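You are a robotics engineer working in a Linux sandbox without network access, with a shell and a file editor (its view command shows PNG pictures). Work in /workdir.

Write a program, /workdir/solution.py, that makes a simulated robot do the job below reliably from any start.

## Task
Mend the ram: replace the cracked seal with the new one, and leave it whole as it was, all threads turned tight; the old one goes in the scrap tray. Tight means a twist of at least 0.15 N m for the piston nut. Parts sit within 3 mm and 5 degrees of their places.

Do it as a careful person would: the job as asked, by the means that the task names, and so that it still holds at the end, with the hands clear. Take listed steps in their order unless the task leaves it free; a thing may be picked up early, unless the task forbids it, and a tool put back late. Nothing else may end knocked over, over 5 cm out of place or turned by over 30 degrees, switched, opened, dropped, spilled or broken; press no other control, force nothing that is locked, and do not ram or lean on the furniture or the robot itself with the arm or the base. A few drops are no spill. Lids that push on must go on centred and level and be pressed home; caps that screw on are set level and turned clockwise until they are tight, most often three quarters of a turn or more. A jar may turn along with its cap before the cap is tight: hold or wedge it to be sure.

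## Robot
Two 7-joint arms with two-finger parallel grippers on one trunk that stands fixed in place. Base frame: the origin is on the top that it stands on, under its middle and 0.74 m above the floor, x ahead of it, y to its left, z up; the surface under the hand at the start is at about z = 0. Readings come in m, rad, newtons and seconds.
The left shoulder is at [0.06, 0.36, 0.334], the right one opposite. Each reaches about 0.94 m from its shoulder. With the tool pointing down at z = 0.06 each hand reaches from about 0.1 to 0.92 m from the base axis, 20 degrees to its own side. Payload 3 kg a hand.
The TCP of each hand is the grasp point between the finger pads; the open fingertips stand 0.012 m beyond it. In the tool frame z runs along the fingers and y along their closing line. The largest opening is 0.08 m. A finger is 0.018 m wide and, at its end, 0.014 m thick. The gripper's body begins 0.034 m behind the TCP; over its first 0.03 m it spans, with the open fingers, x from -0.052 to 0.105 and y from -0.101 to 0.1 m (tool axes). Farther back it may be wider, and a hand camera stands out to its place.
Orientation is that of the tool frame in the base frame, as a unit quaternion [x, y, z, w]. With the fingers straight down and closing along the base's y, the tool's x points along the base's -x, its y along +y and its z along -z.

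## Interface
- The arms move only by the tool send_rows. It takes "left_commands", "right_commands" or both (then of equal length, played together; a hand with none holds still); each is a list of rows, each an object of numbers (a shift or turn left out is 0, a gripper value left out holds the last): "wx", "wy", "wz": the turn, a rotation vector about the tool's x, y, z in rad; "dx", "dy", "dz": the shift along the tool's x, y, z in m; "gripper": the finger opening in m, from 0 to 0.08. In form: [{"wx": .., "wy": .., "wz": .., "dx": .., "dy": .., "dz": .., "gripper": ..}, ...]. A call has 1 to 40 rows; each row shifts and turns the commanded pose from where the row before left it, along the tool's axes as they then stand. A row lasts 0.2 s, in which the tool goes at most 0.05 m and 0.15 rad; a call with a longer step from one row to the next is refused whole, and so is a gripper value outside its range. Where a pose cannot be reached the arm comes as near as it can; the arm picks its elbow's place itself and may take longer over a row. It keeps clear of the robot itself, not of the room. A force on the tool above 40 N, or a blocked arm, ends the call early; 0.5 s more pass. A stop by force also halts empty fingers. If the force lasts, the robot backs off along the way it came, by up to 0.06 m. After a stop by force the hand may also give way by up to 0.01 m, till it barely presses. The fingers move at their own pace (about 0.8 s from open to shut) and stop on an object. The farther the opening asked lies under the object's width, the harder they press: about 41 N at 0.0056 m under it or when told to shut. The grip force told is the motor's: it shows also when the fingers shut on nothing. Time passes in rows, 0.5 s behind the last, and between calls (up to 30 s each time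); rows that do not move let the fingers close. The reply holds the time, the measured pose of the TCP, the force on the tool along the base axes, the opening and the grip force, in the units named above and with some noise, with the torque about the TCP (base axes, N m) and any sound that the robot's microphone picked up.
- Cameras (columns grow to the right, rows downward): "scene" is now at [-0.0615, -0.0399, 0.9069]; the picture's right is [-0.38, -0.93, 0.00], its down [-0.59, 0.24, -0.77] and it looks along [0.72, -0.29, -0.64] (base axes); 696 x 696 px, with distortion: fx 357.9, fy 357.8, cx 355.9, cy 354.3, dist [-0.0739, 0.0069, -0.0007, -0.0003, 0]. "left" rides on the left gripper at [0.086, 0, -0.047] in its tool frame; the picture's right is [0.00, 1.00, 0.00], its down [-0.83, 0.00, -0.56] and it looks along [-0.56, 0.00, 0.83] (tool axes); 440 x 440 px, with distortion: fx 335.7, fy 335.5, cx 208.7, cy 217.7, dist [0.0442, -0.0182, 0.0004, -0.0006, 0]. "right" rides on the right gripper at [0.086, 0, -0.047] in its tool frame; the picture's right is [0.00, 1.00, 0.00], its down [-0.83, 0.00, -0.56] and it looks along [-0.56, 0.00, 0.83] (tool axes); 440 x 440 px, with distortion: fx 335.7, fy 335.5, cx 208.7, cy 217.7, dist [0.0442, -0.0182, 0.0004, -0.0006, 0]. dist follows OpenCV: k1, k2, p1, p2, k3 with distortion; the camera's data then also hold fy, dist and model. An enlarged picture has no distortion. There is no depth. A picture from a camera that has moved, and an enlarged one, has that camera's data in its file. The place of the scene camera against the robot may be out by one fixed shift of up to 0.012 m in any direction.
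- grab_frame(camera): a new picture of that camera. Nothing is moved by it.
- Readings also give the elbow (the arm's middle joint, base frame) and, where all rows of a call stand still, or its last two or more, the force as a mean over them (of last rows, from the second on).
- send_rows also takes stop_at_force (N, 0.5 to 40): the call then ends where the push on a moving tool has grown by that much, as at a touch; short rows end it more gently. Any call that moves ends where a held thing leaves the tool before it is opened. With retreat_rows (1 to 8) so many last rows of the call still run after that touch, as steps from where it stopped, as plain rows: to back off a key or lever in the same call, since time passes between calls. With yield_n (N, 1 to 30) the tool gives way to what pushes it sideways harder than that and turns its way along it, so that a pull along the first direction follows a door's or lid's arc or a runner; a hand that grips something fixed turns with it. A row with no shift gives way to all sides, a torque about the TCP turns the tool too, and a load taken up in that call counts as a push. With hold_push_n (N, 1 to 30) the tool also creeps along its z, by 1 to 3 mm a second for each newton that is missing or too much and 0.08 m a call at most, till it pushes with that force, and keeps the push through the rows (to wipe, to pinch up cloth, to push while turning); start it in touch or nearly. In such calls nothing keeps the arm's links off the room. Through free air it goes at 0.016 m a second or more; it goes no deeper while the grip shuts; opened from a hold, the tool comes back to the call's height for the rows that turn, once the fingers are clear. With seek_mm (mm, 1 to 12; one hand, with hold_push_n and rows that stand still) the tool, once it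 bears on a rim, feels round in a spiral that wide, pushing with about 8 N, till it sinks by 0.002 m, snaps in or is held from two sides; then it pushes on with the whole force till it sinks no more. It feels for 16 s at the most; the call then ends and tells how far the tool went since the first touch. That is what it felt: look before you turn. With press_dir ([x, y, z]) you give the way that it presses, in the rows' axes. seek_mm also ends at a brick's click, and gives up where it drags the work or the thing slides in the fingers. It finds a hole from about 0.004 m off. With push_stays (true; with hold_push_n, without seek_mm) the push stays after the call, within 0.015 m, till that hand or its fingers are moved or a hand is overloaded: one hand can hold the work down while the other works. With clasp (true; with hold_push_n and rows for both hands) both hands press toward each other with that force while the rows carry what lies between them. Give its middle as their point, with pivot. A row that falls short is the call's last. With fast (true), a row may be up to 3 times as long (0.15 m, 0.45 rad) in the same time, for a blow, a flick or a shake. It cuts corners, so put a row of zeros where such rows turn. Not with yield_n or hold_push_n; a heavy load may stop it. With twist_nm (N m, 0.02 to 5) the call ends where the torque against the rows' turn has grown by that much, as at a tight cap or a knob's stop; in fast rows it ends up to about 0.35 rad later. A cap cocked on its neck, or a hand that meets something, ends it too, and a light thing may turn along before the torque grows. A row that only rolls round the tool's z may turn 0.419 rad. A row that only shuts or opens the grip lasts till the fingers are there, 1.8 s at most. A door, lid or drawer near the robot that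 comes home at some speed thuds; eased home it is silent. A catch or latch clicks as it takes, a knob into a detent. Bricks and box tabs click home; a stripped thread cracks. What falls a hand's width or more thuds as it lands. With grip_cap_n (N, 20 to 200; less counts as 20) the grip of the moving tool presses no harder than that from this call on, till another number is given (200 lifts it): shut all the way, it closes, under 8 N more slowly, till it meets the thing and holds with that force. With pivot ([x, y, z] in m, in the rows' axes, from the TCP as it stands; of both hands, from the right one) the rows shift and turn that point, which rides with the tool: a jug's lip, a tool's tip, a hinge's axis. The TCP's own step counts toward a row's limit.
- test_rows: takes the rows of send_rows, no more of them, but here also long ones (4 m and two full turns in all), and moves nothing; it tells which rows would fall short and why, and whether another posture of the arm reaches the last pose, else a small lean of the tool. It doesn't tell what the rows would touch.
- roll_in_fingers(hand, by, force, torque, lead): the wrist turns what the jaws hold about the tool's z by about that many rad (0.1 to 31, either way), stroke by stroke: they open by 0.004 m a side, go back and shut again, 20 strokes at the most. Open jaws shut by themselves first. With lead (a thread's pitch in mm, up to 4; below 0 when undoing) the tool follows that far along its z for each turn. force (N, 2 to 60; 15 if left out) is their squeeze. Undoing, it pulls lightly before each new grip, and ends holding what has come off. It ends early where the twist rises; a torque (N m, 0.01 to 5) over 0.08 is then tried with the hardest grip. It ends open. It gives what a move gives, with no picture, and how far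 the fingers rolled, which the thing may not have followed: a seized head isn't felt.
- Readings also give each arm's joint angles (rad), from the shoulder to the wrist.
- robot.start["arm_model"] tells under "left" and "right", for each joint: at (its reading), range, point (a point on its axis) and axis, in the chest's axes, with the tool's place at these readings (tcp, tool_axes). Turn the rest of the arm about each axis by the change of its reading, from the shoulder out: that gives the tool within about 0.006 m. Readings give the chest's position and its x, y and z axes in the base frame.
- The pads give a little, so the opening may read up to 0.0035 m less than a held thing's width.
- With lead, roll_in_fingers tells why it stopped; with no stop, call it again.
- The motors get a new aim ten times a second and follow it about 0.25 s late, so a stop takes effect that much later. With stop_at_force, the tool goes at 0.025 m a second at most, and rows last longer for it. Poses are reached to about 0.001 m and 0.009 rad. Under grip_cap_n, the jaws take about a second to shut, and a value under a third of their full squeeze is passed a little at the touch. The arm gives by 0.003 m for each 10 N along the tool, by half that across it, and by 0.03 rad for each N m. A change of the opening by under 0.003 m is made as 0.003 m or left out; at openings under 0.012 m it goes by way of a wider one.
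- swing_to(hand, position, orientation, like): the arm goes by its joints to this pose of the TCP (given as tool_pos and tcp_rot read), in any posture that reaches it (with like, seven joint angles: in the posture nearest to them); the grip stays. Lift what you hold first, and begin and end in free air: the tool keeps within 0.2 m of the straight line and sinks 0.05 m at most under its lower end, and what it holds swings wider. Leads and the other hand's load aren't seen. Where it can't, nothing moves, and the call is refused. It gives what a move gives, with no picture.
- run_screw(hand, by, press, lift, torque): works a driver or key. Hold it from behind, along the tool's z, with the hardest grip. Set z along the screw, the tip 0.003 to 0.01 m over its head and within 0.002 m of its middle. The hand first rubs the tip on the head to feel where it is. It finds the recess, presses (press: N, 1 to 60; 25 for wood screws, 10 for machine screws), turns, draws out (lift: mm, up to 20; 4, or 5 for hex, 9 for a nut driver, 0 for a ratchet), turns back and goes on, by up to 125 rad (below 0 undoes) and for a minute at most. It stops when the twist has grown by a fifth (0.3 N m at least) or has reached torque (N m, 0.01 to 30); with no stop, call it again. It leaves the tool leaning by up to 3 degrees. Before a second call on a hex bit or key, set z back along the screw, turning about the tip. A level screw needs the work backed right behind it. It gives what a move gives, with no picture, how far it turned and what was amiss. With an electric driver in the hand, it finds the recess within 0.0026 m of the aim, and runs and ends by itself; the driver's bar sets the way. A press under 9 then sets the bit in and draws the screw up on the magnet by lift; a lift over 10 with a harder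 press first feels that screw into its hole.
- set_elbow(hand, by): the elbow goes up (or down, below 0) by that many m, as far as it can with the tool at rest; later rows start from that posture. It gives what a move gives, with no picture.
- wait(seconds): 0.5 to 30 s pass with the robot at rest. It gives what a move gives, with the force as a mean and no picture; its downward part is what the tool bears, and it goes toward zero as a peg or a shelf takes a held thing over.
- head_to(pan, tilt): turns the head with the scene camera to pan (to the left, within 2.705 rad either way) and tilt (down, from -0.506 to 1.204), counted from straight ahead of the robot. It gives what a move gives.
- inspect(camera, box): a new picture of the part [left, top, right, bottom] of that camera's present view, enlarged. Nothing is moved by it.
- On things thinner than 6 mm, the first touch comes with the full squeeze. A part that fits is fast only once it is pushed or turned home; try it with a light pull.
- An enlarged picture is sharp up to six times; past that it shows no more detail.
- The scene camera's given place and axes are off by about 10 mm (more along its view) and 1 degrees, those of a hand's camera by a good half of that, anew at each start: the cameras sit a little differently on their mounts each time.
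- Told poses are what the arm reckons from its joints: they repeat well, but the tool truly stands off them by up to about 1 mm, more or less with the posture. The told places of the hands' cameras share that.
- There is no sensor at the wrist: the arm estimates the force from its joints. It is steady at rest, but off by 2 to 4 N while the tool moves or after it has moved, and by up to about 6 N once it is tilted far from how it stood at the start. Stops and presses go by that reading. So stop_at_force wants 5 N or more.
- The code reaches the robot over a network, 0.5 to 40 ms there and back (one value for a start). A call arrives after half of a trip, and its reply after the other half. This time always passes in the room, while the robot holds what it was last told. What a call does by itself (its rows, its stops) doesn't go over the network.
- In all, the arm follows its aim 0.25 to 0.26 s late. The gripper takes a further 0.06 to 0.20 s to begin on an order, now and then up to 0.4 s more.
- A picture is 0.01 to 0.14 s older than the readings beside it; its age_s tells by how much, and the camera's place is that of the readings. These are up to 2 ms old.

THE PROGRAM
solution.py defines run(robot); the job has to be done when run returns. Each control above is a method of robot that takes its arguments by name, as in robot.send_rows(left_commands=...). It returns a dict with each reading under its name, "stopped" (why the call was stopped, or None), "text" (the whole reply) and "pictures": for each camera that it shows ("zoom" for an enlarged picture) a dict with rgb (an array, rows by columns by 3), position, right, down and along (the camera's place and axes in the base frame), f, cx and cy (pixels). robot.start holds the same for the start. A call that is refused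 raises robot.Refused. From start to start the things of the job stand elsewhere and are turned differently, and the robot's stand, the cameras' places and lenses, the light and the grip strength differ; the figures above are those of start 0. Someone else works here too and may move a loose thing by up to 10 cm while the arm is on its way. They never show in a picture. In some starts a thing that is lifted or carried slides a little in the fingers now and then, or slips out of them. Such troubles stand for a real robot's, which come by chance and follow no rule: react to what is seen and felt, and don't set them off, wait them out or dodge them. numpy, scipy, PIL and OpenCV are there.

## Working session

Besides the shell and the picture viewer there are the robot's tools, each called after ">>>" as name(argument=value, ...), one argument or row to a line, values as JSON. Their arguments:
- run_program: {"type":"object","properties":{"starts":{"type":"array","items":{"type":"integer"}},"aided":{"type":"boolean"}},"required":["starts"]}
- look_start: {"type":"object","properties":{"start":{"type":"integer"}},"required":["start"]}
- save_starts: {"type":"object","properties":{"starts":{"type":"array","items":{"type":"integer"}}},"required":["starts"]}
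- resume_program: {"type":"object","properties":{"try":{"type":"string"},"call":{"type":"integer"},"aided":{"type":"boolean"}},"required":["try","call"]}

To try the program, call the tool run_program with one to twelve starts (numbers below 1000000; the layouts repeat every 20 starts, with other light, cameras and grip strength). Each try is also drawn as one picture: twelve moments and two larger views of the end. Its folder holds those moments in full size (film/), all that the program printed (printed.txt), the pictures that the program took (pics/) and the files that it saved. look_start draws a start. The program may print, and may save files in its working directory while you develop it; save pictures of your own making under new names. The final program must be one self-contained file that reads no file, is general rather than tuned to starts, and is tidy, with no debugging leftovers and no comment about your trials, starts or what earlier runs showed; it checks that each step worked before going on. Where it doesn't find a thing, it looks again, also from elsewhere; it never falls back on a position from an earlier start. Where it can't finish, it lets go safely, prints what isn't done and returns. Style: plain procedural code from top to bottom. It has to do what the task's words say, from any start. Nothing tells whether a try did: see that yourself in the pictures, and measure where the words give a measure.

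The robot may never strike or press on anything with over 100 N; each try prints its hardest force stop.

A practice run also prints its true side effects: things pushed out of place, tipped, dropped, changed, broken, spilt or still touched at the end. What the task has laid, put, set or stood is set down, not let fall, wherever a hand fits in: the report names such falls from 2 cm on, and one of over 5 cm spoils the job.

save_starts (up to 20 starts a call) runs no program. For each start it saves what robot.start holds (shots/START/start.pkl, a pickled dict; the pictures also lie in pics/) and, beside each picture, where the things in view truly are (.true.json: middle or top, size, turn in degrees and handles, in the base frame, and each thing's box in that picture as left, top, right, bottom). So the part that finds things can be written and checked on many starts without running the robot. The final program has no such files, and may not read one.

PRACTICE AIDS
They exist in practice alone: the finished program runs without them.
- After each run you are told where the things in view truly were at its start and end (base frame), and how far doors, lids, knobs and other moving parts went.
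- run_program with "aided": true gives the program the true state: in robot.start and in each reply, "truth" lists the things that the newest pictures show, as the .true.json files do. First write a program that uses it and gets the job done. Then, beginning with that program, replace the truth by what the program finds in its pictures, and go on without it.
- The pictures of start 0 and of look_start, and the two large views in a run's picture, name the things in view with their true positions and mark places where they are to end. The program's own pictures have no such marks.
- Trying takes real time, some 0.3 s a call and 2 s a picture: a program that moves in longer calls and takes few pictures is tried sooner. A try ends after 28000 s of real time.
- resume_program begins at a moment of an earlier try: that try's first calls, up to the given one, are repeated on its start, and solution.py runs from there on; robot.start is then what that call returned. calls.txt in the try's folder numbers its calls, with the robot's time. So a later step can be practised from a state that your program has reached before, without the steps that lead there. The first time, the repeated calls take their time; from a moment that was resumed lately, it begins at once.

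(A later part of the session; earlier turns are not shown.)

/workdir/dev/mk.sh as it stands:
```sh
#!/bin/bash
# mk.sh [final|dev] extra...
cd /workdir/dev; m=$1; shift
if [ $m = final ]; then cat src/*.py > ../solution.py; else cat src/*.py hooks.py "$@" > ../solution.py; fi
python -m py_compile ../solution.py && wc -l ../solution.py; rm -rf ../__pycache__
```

```bash
cd /workdir && sed -n 1,330p dev/src/70_job.py
```

```text
# ---------------------------------------------------------------- stripping the piston

def lean_for(name):
    return 0.0 if name == NUT else LEAN


def push_for(name, light=15):
    """The new seal is a push fit; the other parts are loose."""
    return 30 if name == NEW_SEAL else light


def clearing(name):
    """How far a part has to rise from its seat to be well clear of the rod."""
    return UP * (ROD_TOP + 0.012 - PARTS[name]['seat'])


def rod_ways(name, hand, leans=None):
    places, axes = grips(name, seated(name, ARMS[hand]['ram']), leans or [lean_for(name)])
    return approaches(hand, places, axes, clearing(name), gape_for(name), bench_solids(('stack',)))


def choose_hands():
    """Gives the nut and the rings each to the hand that gets at them more easily."""
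    for names in ([NUT], [NEW_SEAL, *RINGS, OLD_SEAL]):
        costs = {hand: sum(([way['cost'] for way in rod_ways(name, hand)] + [20.0] * 3)[2] for name in names[:2]) for hand in OTHER}
        STATE['hand'].update(dict.fromkeys(names, min(costs, key=costs.get)))


def over_rod(name):
    """Takes the open hand over a part on the rod; tells the approach, a view from there and the ram's pose in that."""
    hand = STATE['hand'][name]
    middle = (ARMS[hand]['low'][6] + ARMS[hand]['high'][6]) / 2
    ways = sorted(rod_ways(name, hand), key=lambda way: way['cost'] + abs(way['there'][6] - middle) * (name == NUT))
    way = first_reached(ways)
    if way is None:
        raise Unfinished(f'no way to the {name} is free')
    return way, *aim_at_rod(way)


def aim_at_rod(way):
    """From the start of an approach, looks at the ram and corrects the approach; tells the view and the ram's pose."""
    hand = way['hand']
    view = picture(hand)
    ram = find_rod(view)
    way['pose'] = shifted(way['pose'], ram[0] - ARMS[hand]['ram'][0])
    move(hand, shifted(way['pose'], way['away']))
    return view, ram


def press_on(hand, name, force):
    """Presses two fingertips on a ring on the rod; tells how far above its seat it is (below zero where it is not there)."""
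    place, axes = pose_of(hand)
    place[2] = fingertips(axes, LEAN, PARTS[name]['seat'] + PARTS[name]['height'])[2]
    if pose_of(hand)[0][2] < place[2] + 0.008:
        settle(hand, (place + UP * 0.009, axes))
    open_to(hand, max(width_of(name) - 0.01, 0.02))
    settle(hand, (place * (1, 1, 0) + UP * pose_of(hand)[0][2], axes))
    above = bear_down(hand, pose_of(hand)[0][2] - place[2], force)
    move(hand, (place + clearing(name), axes), 0.015)
    return above


def feel_for_nut(way, ram):
    """Shuts the fingers round the end of the rod, where the nut may hang cocked, and lifts it if it comes; tells whether it was there."""
    hand, rise, top = way['hand'], UP * THREAD_TURNS * PITCH, shifted(way['pose'], way['away'])
    open_to(hand, 0.044)
    there = close_on(hand, NUT, shifted(seated(NUT, ram), rise), shifted(way['pose'], rise), 2 * PARTS[NUT]['outer'])
    if not move(hand, top, 0.005, stop_at_force=15):
        open_to(hand, 0.044)
        move(hand, top)
    return there


def recover(name, near):
    """Finds a part that has got away near a place, on the rod or on the bench."""
    LYING.pop(name, None)
    for hand in OTHER:
        open_to(hand, 0.08)
    its_turn = all(PARTS[other]['seat'] < PARTS[name]['seat'] for other in STATE['on rod'])
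    if its_turn and off_rod(near) < 0.03 + 1.5 * near[2]:
        askew = find_askew(name) if goes_on_hub(name) else None
        if askew:
            LYING[name] = askew
            return
        way, view, ram = over_rod(name)
        if name == NUT:
            above = THREAD_TURNS * PITCH if find_nut(view, ram) or feel_for_nut(way, ram) else -np.inf
        else:
            above = press_on(way['hand'], name, push_for(name))
        if still_holds(way['hand']):
            return put_down(way['hand'], name)
        if above > -0.0025:
            STATE['on rod'].append(name)
            STATE['above'] = above * (above > 0.0018)
            return
    search(name, near)


def draw_off(name):
    """Lifts a loose ring off the rod, from its seat or from where it has caught above that."""
    way, _, ram = over_rod(name)
    hand, top, above = way['hand'], shifted(way['pose'], way['away']), UP * STATE['above']
    if above.any():
        open_to(hand, 0.08)
    if close_on(hand, name, shifted(seated(name, ram), above), shifted(way['pose'], above), width_of(name) * above.any()):
        move(hand, top, 0.01, stop_at_force=15)
        if pose_of(hand)[0][2] < top[0][2] - 0.005:
            if still_holds(hand):
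                move(hand, way['pose'], 0.01, stop_at_force=10)
            open_to(hand, gape_for(name))
    move(hand, top, 0.02)
    return hand


def grip_nut():
    """Shuts the fingers on two flats of the nut on the rod; tells the approach, and how far above its seat they have it."""
    way, view, ram = over_rod(NUT)
    seat, nut = seated(NUT, ram), find_nut(view, ram)
    nut = nut or seat
    rise = min(nut[0][2] - seat[0][2], THREAD_TURNS * PITCH) * (nut[0][2] > seat[0][2] + 0.003)
    grip = way['pose'][0] + UP * rise, turned(UP * wrapped(bearing(nut[1][:, 0]) - bearing(ram[1][:, 0]), np.pi / 3)) @ way['pose'][1]
    move(way['hand'], (way['pose'][0] + way['away'], grip[1]))
    for more in (0.0, 0.003, 0.006):
        if close_on(way['hand'], NUT, shifted(seat, UP * (rise + more)), shifted(grip, UP * more)):
            break
    return way, rise + more


def leave_nut(way):
    """Takes the hand up from the thread and rolls its wrist back."""
    hand = way['hand']
    lift(hand, (way['pose'][0] + way['away'] - pose_of(hand)[0])[2], 0.005, stop_at_force=15)
    unwind(hand, way['before'])


def unscrew(name):
    """Turns the nut off its thread and lifts it."""
    way, _ = grip_nut()
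    hand = way['hand']
    for _ in range(6 * still_holds(hand)):
        call('roll_in_fingers', hand=hand, by=-25.0, force=30, torque=1.0, lead=-1000 * PITCH)
        if opening_of(hand) < NUT_FLATS + 0.004 and STATE['readings'][hand + '_grasp_force'] > 8:
            send(hand, [{'gripper': 0.0}])
            break
    else:
        open_to(hand, gape_for(name))
    leave_nut(way)
    return hand


def holding_ways(hand):
    """Ways to hold the piston body down by its flange, coming in from the side."""
    ways = []
    for lean, height in ((np.radians(70), 0.05), (np.radians(76), 0.053)):
        axes = pointing(circle_of(24), lean)
        ways += approaches(hand, ARMS[hand]['ram'][0] + fingertips(axes, lean, height), axes,
                           UP * 0.015 - 0.07 * heading(circle_of(24)), 0.07, bench_solids(('stack',)))
    return ways


def pulling_pairs(pulls):
    """Pairs of a way to hold the body and one of some ways to grip a seal across its rim that leave each other room."""
    pairs = []
    for holder in OTHER:
        theirs = [pull for pull in pulls if pull['hand'] != holder and pull['opening'] > 0.05][:100]
        for holding in holding_ways(holder)[:12] if theirs else []:
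            body, across = hand_boxes(holding['pose']) + finger_boxes(holding['pose'], 0.05), holding['pose'][1][:, 1]
            for pull in [pull for pull in theirs if pull['pose'][1][:, 1] @ across < 0.3]:
                place, axes = pull['pose']
                hands = hand_room(place + np.linspace(0, 1, 4)[:, None] * pull['away'], np.tile(axes, (4, 1, 1)), pull['opening'], body)
                cost = holding['cost'] + pull['cost'] + 3 * tightness(3 * hands.min() - 0.009) + 2 * axes[:, 1] @ across
                if np.isfinite(cost):
                    cost += tightness(min(arm_room(pull['hand'], np.array([pull['there'], pull['before']]), (), holding[key]).min() for key in ('there', 'before')))
                    pairs += [dict(cost=cost, holding=holding, pull=pull)] * bool(np.isfinite(cost))
    return easiest_first(pairs)


def first_pair_reached(pairs):
    """Takes both hands to the start of the first pair of approaches that works out, and tells which; None if there is none."""
    for _ in range(8):
        if not pairs:
            break
        holding, pull = pairs[0]['holding'], pairs[0]['pull']
        open_to(pull['hand'], pull['opening'])
        failed = holding if not first_reached([holding]) else pull if not stand_off(pull) else None
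        if failed is None:
            return pairs[0]
        pairs = [pair for pair in pairs if differs(failed, pair['holding']) and differs(failed, pair['pull'])]
    return None


def pull_off(name, pulls):
    """Draws a seal off the piston body, from its seat or from where it hangs, while the other hand holds
    the body down; tells the hand that drew, or None where the two cannot both get there."""
    pair = first_pair_reached(pulling_pairs(pulls))
    if pair is None:
        return None
    holding, way, hangs, above = pair['holding'], pair['pull'], name in LYING, UP * STATE['above']
    holder, hand = holding['hand'], way['hand']
    pose = LYING.pop(name) if hangs else shifted(seated(name, aim_at_rod(way)[1]), above)
    about = width_of(name) if hangs or above.any() else None
    if move(holder, holding['pose'], 0.01, stop_at_force=12):
        settle(holder, holding['pose'])
        send(holder, [{'gripper': 0.0}])
        if abs(opening_of(holder) - 0.048) < 0.004 and close_on(hand, name, pose, shifted(way['pose'], above), about):
            lift(hand, HUB_TOP + 0.008 - PARTS[name]['seat'], 0.003)
            if not still_holds(hand) or held_pose(hand)[0][2] < pose[0][2] + 0.02:
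                open_to(hand, gape_for(name))
    move(hand, shifted(way['pose'], way['away']), 0.015)
    open_to(holder, 0.07)
    move(holder, shifted(holding['pose'], holding['away']), 0.02)
    rest(holder)
    return hand


def unseat(name):
    hand = pull_off(name, [way for hand in OTHER for way in rod_ways(name, hand, [LEAN, np.radians(58)])])
    if hand is None:
        raise Unfinished('the hands cannot both get at the piston')
    return hand


def strip(name):
    """Takes the topmost part off the rod and lays it on the bench, clear of the ram."""
    for _ in range(14):
        if name in STATE['on rod']:
            hand = (unscrew if name == NUT else draw_off if name in RINGS else unseat)(name)
            STATE['on rod'].remove(name)
            STATE['above'] = 0.0
            put_down(hand, name, tray_grip() if name == OLD_SEAL else None)
        elif off_rod(LYING[name][0]) < 0.13:
            shift(name)
        else:
            return
    raise Unfinished(f'the {name} does not come off')


# ---------------------------------------------------------------- the scrap tray

def tray_places():
    """Places for the old seal in the tray, and what it costs to let go a little above the floor."""
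    tray = FIXED['tray']
    places = np.concatenate([patch((-0.025, 0, 0.025), (-0.012, 0, 0.012), rise) for rise in (0, 0.008)])
    return tray[0] + places @ tray[1].T + UP * TRAY_FLOOR, 250 * places[:, 2]


def tray_grip():
    """The hand and the lean with which the old seal is best set into the tray."""
    if 'tray' not in FIXED:
        raise Unfinished('the scrap tray is not to be seen')
    costs, (spots, extra) = {}, tray_places()
    for hand, lean in itertools.product(OTHER, np.radians((0, 16, 32))):
        places, axes = grips(OLD_SEAL, (UP * PARTS[OLD_SEAL]['height'] / 2, FIXED['tray'][1]), [lean])
        cost = postures(hand, (spots[:, None] + places).reshape(-1, 3), np.tile(axes, (len(spots), 1, 1)),
                        width_of(OLD_SEAL) + 0.008, bench_solids((OLD_SEAL,)))[1]
        costs[hand, lean] = np.minimum(np.sort(cost + np.repeat(extra, len(places)))[:4], 20).sum()
    return min(costs, key=costs.get)


def in_tray():
    return OLD_SEAL in LYING and 'tray' in FIXED and (np.abs((LYING[OLD_SEAL][0] - FIXED['tray'][0]) @ FIXED['tray'][1]) < (0.05, 0.035, 0.02)).all()


def over_tray(hand):
    """Brings the held seal over the tray, as a last look finds that; tells the way down, or None."""
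    for _ in range(4):
        (spots, extra), sides = tray_places(), bearing(FIXED['tray'][1][:, 0]) + circle_of(24)
        way = first_reached(approaches(hand, *laying(hand, spots, sides), UP * 0.09, width_of(OLD_SEAL) + 0.008, bench_solids(), np.repeat(extra, len(sides))))
        if way is None:
            return None
        view, known = picture(hand), FIXED['tray']
        view['screens'] += part_solids(OLD_SEAL, held_pose(hand))
        quality, tray = sight(view, 'tray', known, 0.03, 0.15)
        if quality < 0.6:
            map_bench()
            continue
        FIXED['tray'] = tray
        if np.linalg.norm(tray[0] - known[0]) + 0.05 * np.linalg.norm(turn_of(tray[1].T @ known[1])) < 0.004:
            return way
    return None


def scrap_old_seal():
    """Sets the cracked seal down in the tray; where it has fallen in, it is taken up and set down properly if a hand gets at it."""
    for _ in range(5):
        hand, lean = tray_grip()
        if in_tray() and not loose_ways(OLD_SEAL):
            return
        if not fetch(OLD_SEAL, hand, lean):
            strip(OLD_SEAL)
            continue
        way = over_tray(hand)
        if way is None:
            put_down(hand, OLD_SEAL)
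        elif not set_down(way, TRAY_FLOOR):
            recover(OLD_SEAL, pose_of(hand)[0])
        elif in_tray():
            return
    if not in_tray():
        raise Unfinished('the cracked seal is not in the scrap tray')


# ---------------------------------------------------------------- building it up again

def line_up(hand, name):
    """Brings the held part level and right over the rod or the hub, by sight; tells whether it is."""
    height = (HUB_TOP + 0.02 if goes_on_hub(name) else ROD_TOP + 0.008) + PARTS[name]['height'] / 2
    for _ in range(4):
        view = picture(hand)
        quality, pose = find_held(view, name, held_pose(hand))
        if quality < 0.45 or tilt_of(pose[1]) > 0.2:
            return False
        place, axes = pose_of(hand)
        ARMS[hand]['holds'] = name, ((pose[0] - place) @ axes, axes.T @ pose[1])
        screens = part_solids(name, pose)
        middle = (find_hub(view, name, screens) if goes_on_hub(name) else find_rod(view, screens))[0]
        goal = carrying(hand, middle + UP * height, facing(pose[1][:, 2]).T @ pose[1])
        if move(hand, goal, 0.01, stop_at_force=12):
            settle(hand, goal)
        if not still_holds(hand):
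            return False
        if np.linalg.norm((goal[0] - place) * (1, 1, 0.25)) < 0.0015:
            break
    return True


def thread_on(hand, name, height, force):
    """Lowers the held part till its middle is at a height; tells whether it went over the end of the rod or the hub."""
```

```bash
cd /workdir && sed -n 330,800p dev/src/70_job.py
```

```text
    """Lowers the held part till its middle is at a height; tells whether it went over the end of the rod or the hub."""
    entry = (HUB_TOP if goes_on_hub(name) else ROD_TOP) + PARTS[name]['height'] / 2 - height
    for feel in (False, True, True):
        if feel:
            send(hand, [{}] * 3, hold_push_n=max(force, 8), seek_mm=3, press_dir=(-UP @ pose_of(hand)[1]).tolist())
        short = bear_down(hand, held_pose(hand)[0][2] - height, force) if still_holds(hand) else np.inf
        if short < 0.45 * entry or not still_holds(hand):
            return still_holds(hand)
    return False


def tighten(hand):
    """Turns the gripped nut on till its flats lever the jaws apart, which takes more twist than the job asks for."""
    narrowest = opening_of(hand)
    for _ in range(16):
        send(hand, [{'wz': 0.03}] * 3)
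        narrowest = min(narrowest, opening_of(hand))
        if opening_of(hand) > narrowest + 0.001:
            return True
    return False


def screw_tight(way):
    """Runs the nut down from the start of its thread; tells whether it is tight on the washer."""
    hand = way['hand']
    for strokes in (3, 1, 1, 1):
        for _ in range(strokes):
            if call('roll_in_fingers', hand=hand, by=14.0, force=20, torque=0.25, lead=1000 * PITCH)['stopped']:
                break
        open_to(hand, gape_for(NUT))
        leave_nut(way)
        way, rise = grip_nut()
        tight = still_holds(hand) and not rise and tighten(hand)
        if tight or not still_holds(hand):
            break
    open_to(hand, gape_for(NUT))
    leave_nut(way)
    return tight


def put_on(name):
    """Brings the held part to its seat and lets go; tells whether it sits there."""
    hand, ram = STATE['hand'][name], ARMS[STATE['hand'][name]]['ram']
    seat = seated(name, ram)[0] + UP * THREAD_TURNS * PITCH * (name == NUT)
    turns = ram[1] @ turned(UP * circle_of(6 if name == NUT else 24)[:, None])
    away = clearing(name) + seated(name, ram)[0] - seat
    way = first_reached(approaches(hand, *carrying(hand, seat, turns), away, gape_for(name), bench_solids(('stack',))))
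    if way is None:
        return False
    top = pose_of(hand)
    if not (line_up(hand, name) and thread_on(hand, name, seat[2], push_for(name, 5))):
        if not still_holds(hand):
            open_to(hand, gape_for(name))
        lift(hand, top[0][2] + 0.006 - pose_of(hand)[0][2], 0.01)
        return False
    if name == NUT:
        return screw_tight(way)
    open_to(hand, gape_for(name))
    return abs(press_on(hand, name, push_for(name))) < 0.0018


def mount(name):
    """Takes a part from the bench to its seat."""
    hand = STATE['hand'][name]
    for _ in range(6):
        if fetch(name, hand, lean_for(name)):
            if put_on(name):
                STATE['on rod'].append(name)
                return
            put_down(hand, name)
        if name in STATE['on rod']:
            if not STATE['above']:
                return
            strip(name)
    raise Unfinished(f'the {name} does not go onto its seat')


def lay_ready(name):
    """Sees to it that a part lies where its hand can take it, and that nothing is put in the way."""
    for _ in range(8):
        ways = square_ways(name, STATE['hand'][name], LEAN) if name in LYING else []
        if ways and ways[0]['cost'] < 5:
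            STATE['kept free'] += hand_boxes(ways[0]['pose']) + finger_boxes(ways[0]['pose'], 0.08)
            return
        shift(name, (STATE['hand'][name], LEAN))


def check_tray():
    place = LYING[OLD_SEAL][0]
    quality, LYING[OLD_SEAL] = look_closely(OLD_SEAL, place)
    if quality < 0.65:
        search(OLD_SEAL, place)
    if not in_tray():
        map_bench()
    if not in_tray():
        scrap_old_seal()


def let_go():
    for hand in sorted(OTHER, key=still_holds):
        try:
            if still_holds(hand):
                park(hand)
            open_to(hand, 0.08)
            rest(hand)
        except (Unfinished, STATE['robot'].Refused):
            print(f'The {hand} hand stays where it is.')


def run(robot):
    STATE.update({'robot': robot, 'readings': robot.start, 'on rod': [NUT, *RINGS, OLD_SEAL], 'hand': {},
                  'above': 0.0, 'kept free': [], 'random': np.random.default_rng(0)})
    MOUNT.update({camera: np.zeros(6) for camera in ('scene', *OTHER)})
    for hand in OTHER:
        load_arm(hand, robot.start)
    try:
        survey()
        choose_hands()
        lay_ready(NEW_SEAL)
        STATE['first view'] = overview()['colours']
        for name in [NUT, *RINGS, OLD_SEAL]:
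            strip(name)
        scrap_old_seal()
        for name in [NEW_SEAL, *RINGS[::-1], NUT]:
            mount(name)
        check_tray()
        print('The ram is whole again, with the new seal; the cracked one lies in the scrap tray.')
    except Exception as reason:
        missing = ', '.join(name for name in [NEW_SEAL, *RINGS, NUT] if name not in STATE['on rod'])
        print(f'Not done: {reason}. Not on the rod: {missing or "nothing"}. The cracked seal is {"" if in_tray() else "not "}in the scrap tray.')
    let_go()
```

```bash
cd /workdir && dev/mk.sh dev x_drop.py && cat dev/x_drop.py && cat dev/hooks.py && cat dev/ev.sh dev/lg.sh
```

```text
2282 ../solution.py
DEV['drop'] = 0.08
DEV['hub'] = set()
def hub_drop(hand, tag):
    load = ARMS[hand]['holds']
    if not load or (load[0], tag) in DEV['hub'] or off_rod(held_pose(hand)[0]) > 0.015: return False
    DEV['hub'].add((load[0], tag))
    if DEV['rng'].random() > (0.35 if goes_on_hub(load[0]) else 0.6 if load[0] == NUT else 0.2): return False
    off = heading(np.array(DEV['rng'].uniform(0, 6.28))) * DEV['rng'].uniform(0.001, 0.011 if goes_on_hub(load[0]) else 0.004)
    move(hand, shifted(pose_of(hand), off)); send(hand, [{'gripper': min(0.08, opening_of(hand) + 0.012)}, {}, {}]); send(hand, [{'gripper': 0.0}])
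    log('DROP over rod', load[0], off, true_of(load[0])); still_holds(hand)
    return True
_park, _line_up = park, line_up
def park(hand, then=None): return False if hub_drop(hand, 'off') else _park(hand, then)
def line_up(hand, name): return False if hub_drop(hand, 'on') else _line_up(hand, name)

_set_down = set_down
def set_down(way, floor=0.0):
    hand = way['hand']
    if floor and 'tray drop' not in DEV:
        DEV['tray drop'] = True
        if DEV['rng'].random() < 0.4:
            send(hand, [{'gripper': min(0.08, opening_of(hand) + 0.012)}, {}, {}]); send(hand, [{'gripper': 0.0}]); log('DROP over tray')
    return _set_down(way, floor)


# ======== development hooks
import pickle, builtins, time, traceback
np.set_printoptions(precision=4, suppress=True, linewidth=200)
DEV = dict(n=0, truth={}, t0=time.time())
def log(*a):
    with open('log.txt', 'a') as f: builtins.print(f"[{STATE.get('readings',{}).get('time',0):6.1f}]", *a, file=f)
def note(*a): log(*a)
_call = call
class TimeUp(Exception): pass
def call(control, **arguments):
    if time.time() - DEV['t0'] > DEV.get('limit', 3600): raise TimeUp()
    try: r = _call(control, **arguments)
    except STATE['robot'].Refused as e:
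        log('REFUSED', control, str(e)[:200]); raise
    DEV['calls'] = DEV.get('calls', 0) + 1
    for t in r.get('truth', []):
        if t['name'] in ('guide ring', 'backing ring') and 0.065 < t['centre'][2] < 0.083 and 'ram' in FIXED and np.linalg.norm(np.array(t['centre'][:2]) - FIXED['ram'][0][:2]) < 0.02: continue
        DEV['truth'][t['name']] = t
    DEV['last truth'] = r.get('truth', [])
    extra = ' | '.join(l for l in r['text'].split('\n') if l.startswith(('stopped', 'heard', 'fingers', 'strokes')) or 'short' in l)
    if control == 'roll_in_fingers':
        h = arguments['hand']; extra += f" p{pose_of(h)[0]} q7 {joints_of(h)[6]:.2f} op{opening_of(h)} " + true_of(NUT)
    if extra: log(f"   #{DEV['calls']} {control}: {extra[:330]}")
    return r
_view_of = view_of
def view_of(camera, shot):
    import sys
    DEV['n'] += 1; v = _view_of(camera, shot); f = sys._getframe(2); tag = f.f_code.co_name
    if tag in ('look_round', 'close_up'): tag = f.f_back.f_code.co_name
    tag = tag.strip('<>')
    v['n'] = DEV['n']
    pickle.dump(dict(pic=shot, cam=camera, r={k: x for k, x in STATE['readings'].items() if k != 'pictures'}, truth=DEV.get('last truth', []),
                     FIXED=FIXED, LYING=LYING, MOUNT=MOUNT, WOOD=WOOD, ARMS=ARMS, STATE={k: x for k, x in STATE.items() if k not in ('robot', 'readings', 'first view', 'random')}),
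                open(f"s{DEV['n']:03d}_{tag}.pkl", 'wb'))
    return v
def brief(x):
    if isinstance(x, (bool, np.bool_, str, int, type(None))): return str(x)
    if isinstance(x, (float, np.floating)): return f'{x:.4f}'
    if isinstance(x, np.ndarray): return str(x) if x.shape == (3,) else (f'tilt{np.degrees(tilt_of(x)):.0f}' if x.shape == (3, 3) else '')
    if isinstance(x, dict): return (f"<{x['hand']} c{x['cost']:.1f} az{np.degrees(bearing(x['pose'][1][:,0])):.0f} l{np.degrees(np.arccos(np.clip(-x['pose'][1][2,2],-1,1))):.0f} {x['pose'][0]}>" if 'away' in x else f"#{x['n']}" if 'n' in x else '')
    if isinstance(x, (list, tuple)): return '(' + ' '.join(brief(y) for y in x[:2]) + (f' ..{len(x)})' if len(x) > 2 else ')')
    return ''
def true_of(name):
    t = DEV['truth'].get(name)
    return f"TRUE {t['centre']} y{t['yaw']} t{t.get('tilt')}" if t and 'centre' in t else ''
DEV['depth'] = 0
def traced(name, enter=False):
    f = globals()[name]
    def g(*a, **k):
        if enter: log(' ' * DEV['depth'] + name, *[brief(x) for x in a], f"@{DEV.get('calls', 0)}")
        t = time.time(); DEV['depth'] += 1
        try: r = f(*a, **k)
        finally: DEV['depth'] -= 1
        part = [x for x in a if isinstance(x, str) and x in PARTS]; hand = [x for x in a if isinstance(x, str) and x in OTHER]
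        if hand and not part and ARMS[hand[0]]['holds']: part = [ARMS[hand[0]]['holds'][0]]
        rd = STATE['readings']
        log(' ' * DEV['depth'] + name, *([] if enter else [brief(x) for x in a[:3]]), '->', brief(r), true_of(part[0]) if part else '',
            f"p{pose_of(hand[0])[0]} op{opening_of(hand[0])} F{rd[hand[0] + '_contact_force']}" if hand else '', f'{time.time()-t:.0f}s' if time.time() - t > 3 else '')
        return r
    globals()[name] = g
for _n in ('swing', 'find_flat', 'find_lying', 'find_held', 'find_nut', 'close_on', 'bear_down', 'press_on', 'tighten', 'grip_nut', 'first_reached', 'set_down', 'spot', 'calibrate', 'tray_grip', 'thread_on', 'line_up', 'screw_tight', 'look_closely', 'find_askew', 'feel_for_nut'): traced(_n)
for _n in ('survey', 'strip', 'mount', 'scrap_old_seal', 'search', 'recover', 'shift', 'pick', 'park', 'put_on', 'pull_off', 'over_tray', 'drag'): traced(_n, True)
_travel = travel
def travel(hand, goal, joints):
    r = _travel(hand, goal, joints)
    if not r: log(' ' * DEV['depth'] + 'TRAVEL FAILED', hand, goal[0], joints, 'at', pose_of(hand)[0], joints_of(hand))
    return r
_run = run
def print(*a):
    import sys
    if sys.exc_info()[0] not in (None, Unfinished): log(traceback.format_exc()); builtins.print(traceback.format_exc()[-500:])
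    log(*a); builtins.print(*a)
def run(robot):
    _run(robot)
    log('END', f'{time.time()-DEV["t0"]:.0f}s real', DEV.get('calls'), 'calls', DEV['n'], 'pictures', f'{time.process_time():.0f}s cpu', __import__('resource').getrusage(0).ru_maxrss // 1024, 'MB')
import os, re
DEV['rng'] = np.random.default_rng(); DEV['limit'] = 9000
DEV['dropped'] = {}
_run_along = run_along
def run_along(hand, poses):
    load = ARMS[hand]['holds']
    if DEV.get('drop') and load and len(poses) > 5:
        key = load[0], OLD_SEAL in LYING and in_tray()
        if DEV['dropped'].get(key, 0) < 1 and DEV['rng'].random() < DEV['drop']:
            DEV['dropped'][key] = 1
            rows = rows_through(poses); k = int(DEV['rng'].integers(1, len(rows) - 1))
            rows = rows[:k + 3]; rows[k]['gripper'] = min(0.08, opening_of(hand) + 0.012)
            send(hand, rows); send(hand, [{'gripper': 0.0}]); log('DROP', load[0], 'at', poses[k][0], true_of(load[0]))
            return False
    return _run_along(hand, poses)
_arm_follows = arm_follows
def arm_follows(hand, joints, poses, solids):
    import sys
    r = _arm_follows(hand, joints, poses, solids)
    if r is None and sys._getframe(1).f_code.co_name == 'stand_off': log('REPOSTURE', hand, poses[-1][0], joints)
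    return r
_settle, _move = settle, move
def move(hand, goal, step=0.03, **options):
    r = _move(hand, goal, step, **options)
    if 'errs' in DEV: DEV['errs'].append(np.r_[(pose_of(hand)[0] - DEV['goal'][0]) * 1000, 1000 * np.linalg.norm(turn_of(pose_of(hand)[1].T @ DEV['goal'][1]))])
    return r
def settle(hand, goal, within=0):
    import sys
    DEV['goal'] = goal; DEV['errs'] = [np.r_[(pose_of(hand)[0] - goal[0]) * 1000, 1000 * np.linalg.norm(turn_of(pose_of(hand)[1].T @ goal[1]))]]
    _settle(hand, goal)
    with open('settle.txt', 'a') as f: builtins.print(STATE['readings']['time'], sys._getframe(1).f_code.co_name, hand, within, np.round(DEV.pop('errs'), 2).tolist(), file=f)
_send = send
def send(hand, rows, **options):
    import sys
    r = _send(hand, rows, **options)
    if sys._getframe(1).f_code.co_name == 'tighten':
        with open('tighten.txt', 'a') as f: builtins.print(STATE['readings']['time'], hand, STATE['readings'][hand + '_wrist_torque'], opening_of(hand), STATE['readings'][hand + '_grasp_force'], file=f)
    return r
_tighten = tighten
def tighten(hand):
    with open('tighten.txt', 'a') as f: builtins.print(STATE['readings']['time'], hand, STATE['readings'][hand + '_wrist_torque'], opening_of(hand), STATE['readings'][hand + '_grasp_force'], file=f)
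    return _tighten(hand)
_open_to = open_to
def open_to(hand, opening):
    import sys
    _open_to(hand, opening)
    if sys._getframe(1).f_code.co_name == 'screw_tight':
        with open('tighten.txt', 'a') as f: builtins.print(STATE['readings']['time'], hand, STATE['readings'][hand + '_wrist_torque'], 'open', 0, file=f)
#!/bin/bash
# ev.sh run : the events of a run
grep -E 'DROP|left the tool|recover .*->|search .*->|search ->|recover ->|look_closely|find_askew|feel_for_nut|drag [a-z]|Not done|shift [a-z]|press_on .*-> (-0.00[2-9]|0.00[2-9]|-?0.0[1-9])|put_on -> False|TRAVEL|REFUSED|pick -> None' /workdir/runs/$1/log.txt | sed -e 's/  */ /g; s/send_rows.*left the tool.*/NATURAL/; s/ p\[.*//; s/ [0-9]*s$//; s/\(\.[0-9][0-9][0-9]\)[0-9]/\1/g; s/\[ /[/g; s/TRAVEL FAILED.*/TF/' | grep -v 'search ->\|TF$' | cut -c1-${2:-150}
#!/bin/bash
# lg.sh run from-regex [lines] [width]
awk -v p="$2" 'f||$0~p{f=1;print}' /workdir/runs/$1/log.txt | grep -v 'swing .*0.1153\|swing .*0.1154' | sed -e 's/; the commanded pose now.*//; s/the force on the tool changed by as much as was asked/force/; s/  */ /g' | head -${3:-60} | cut -c1-${4:-200}
```

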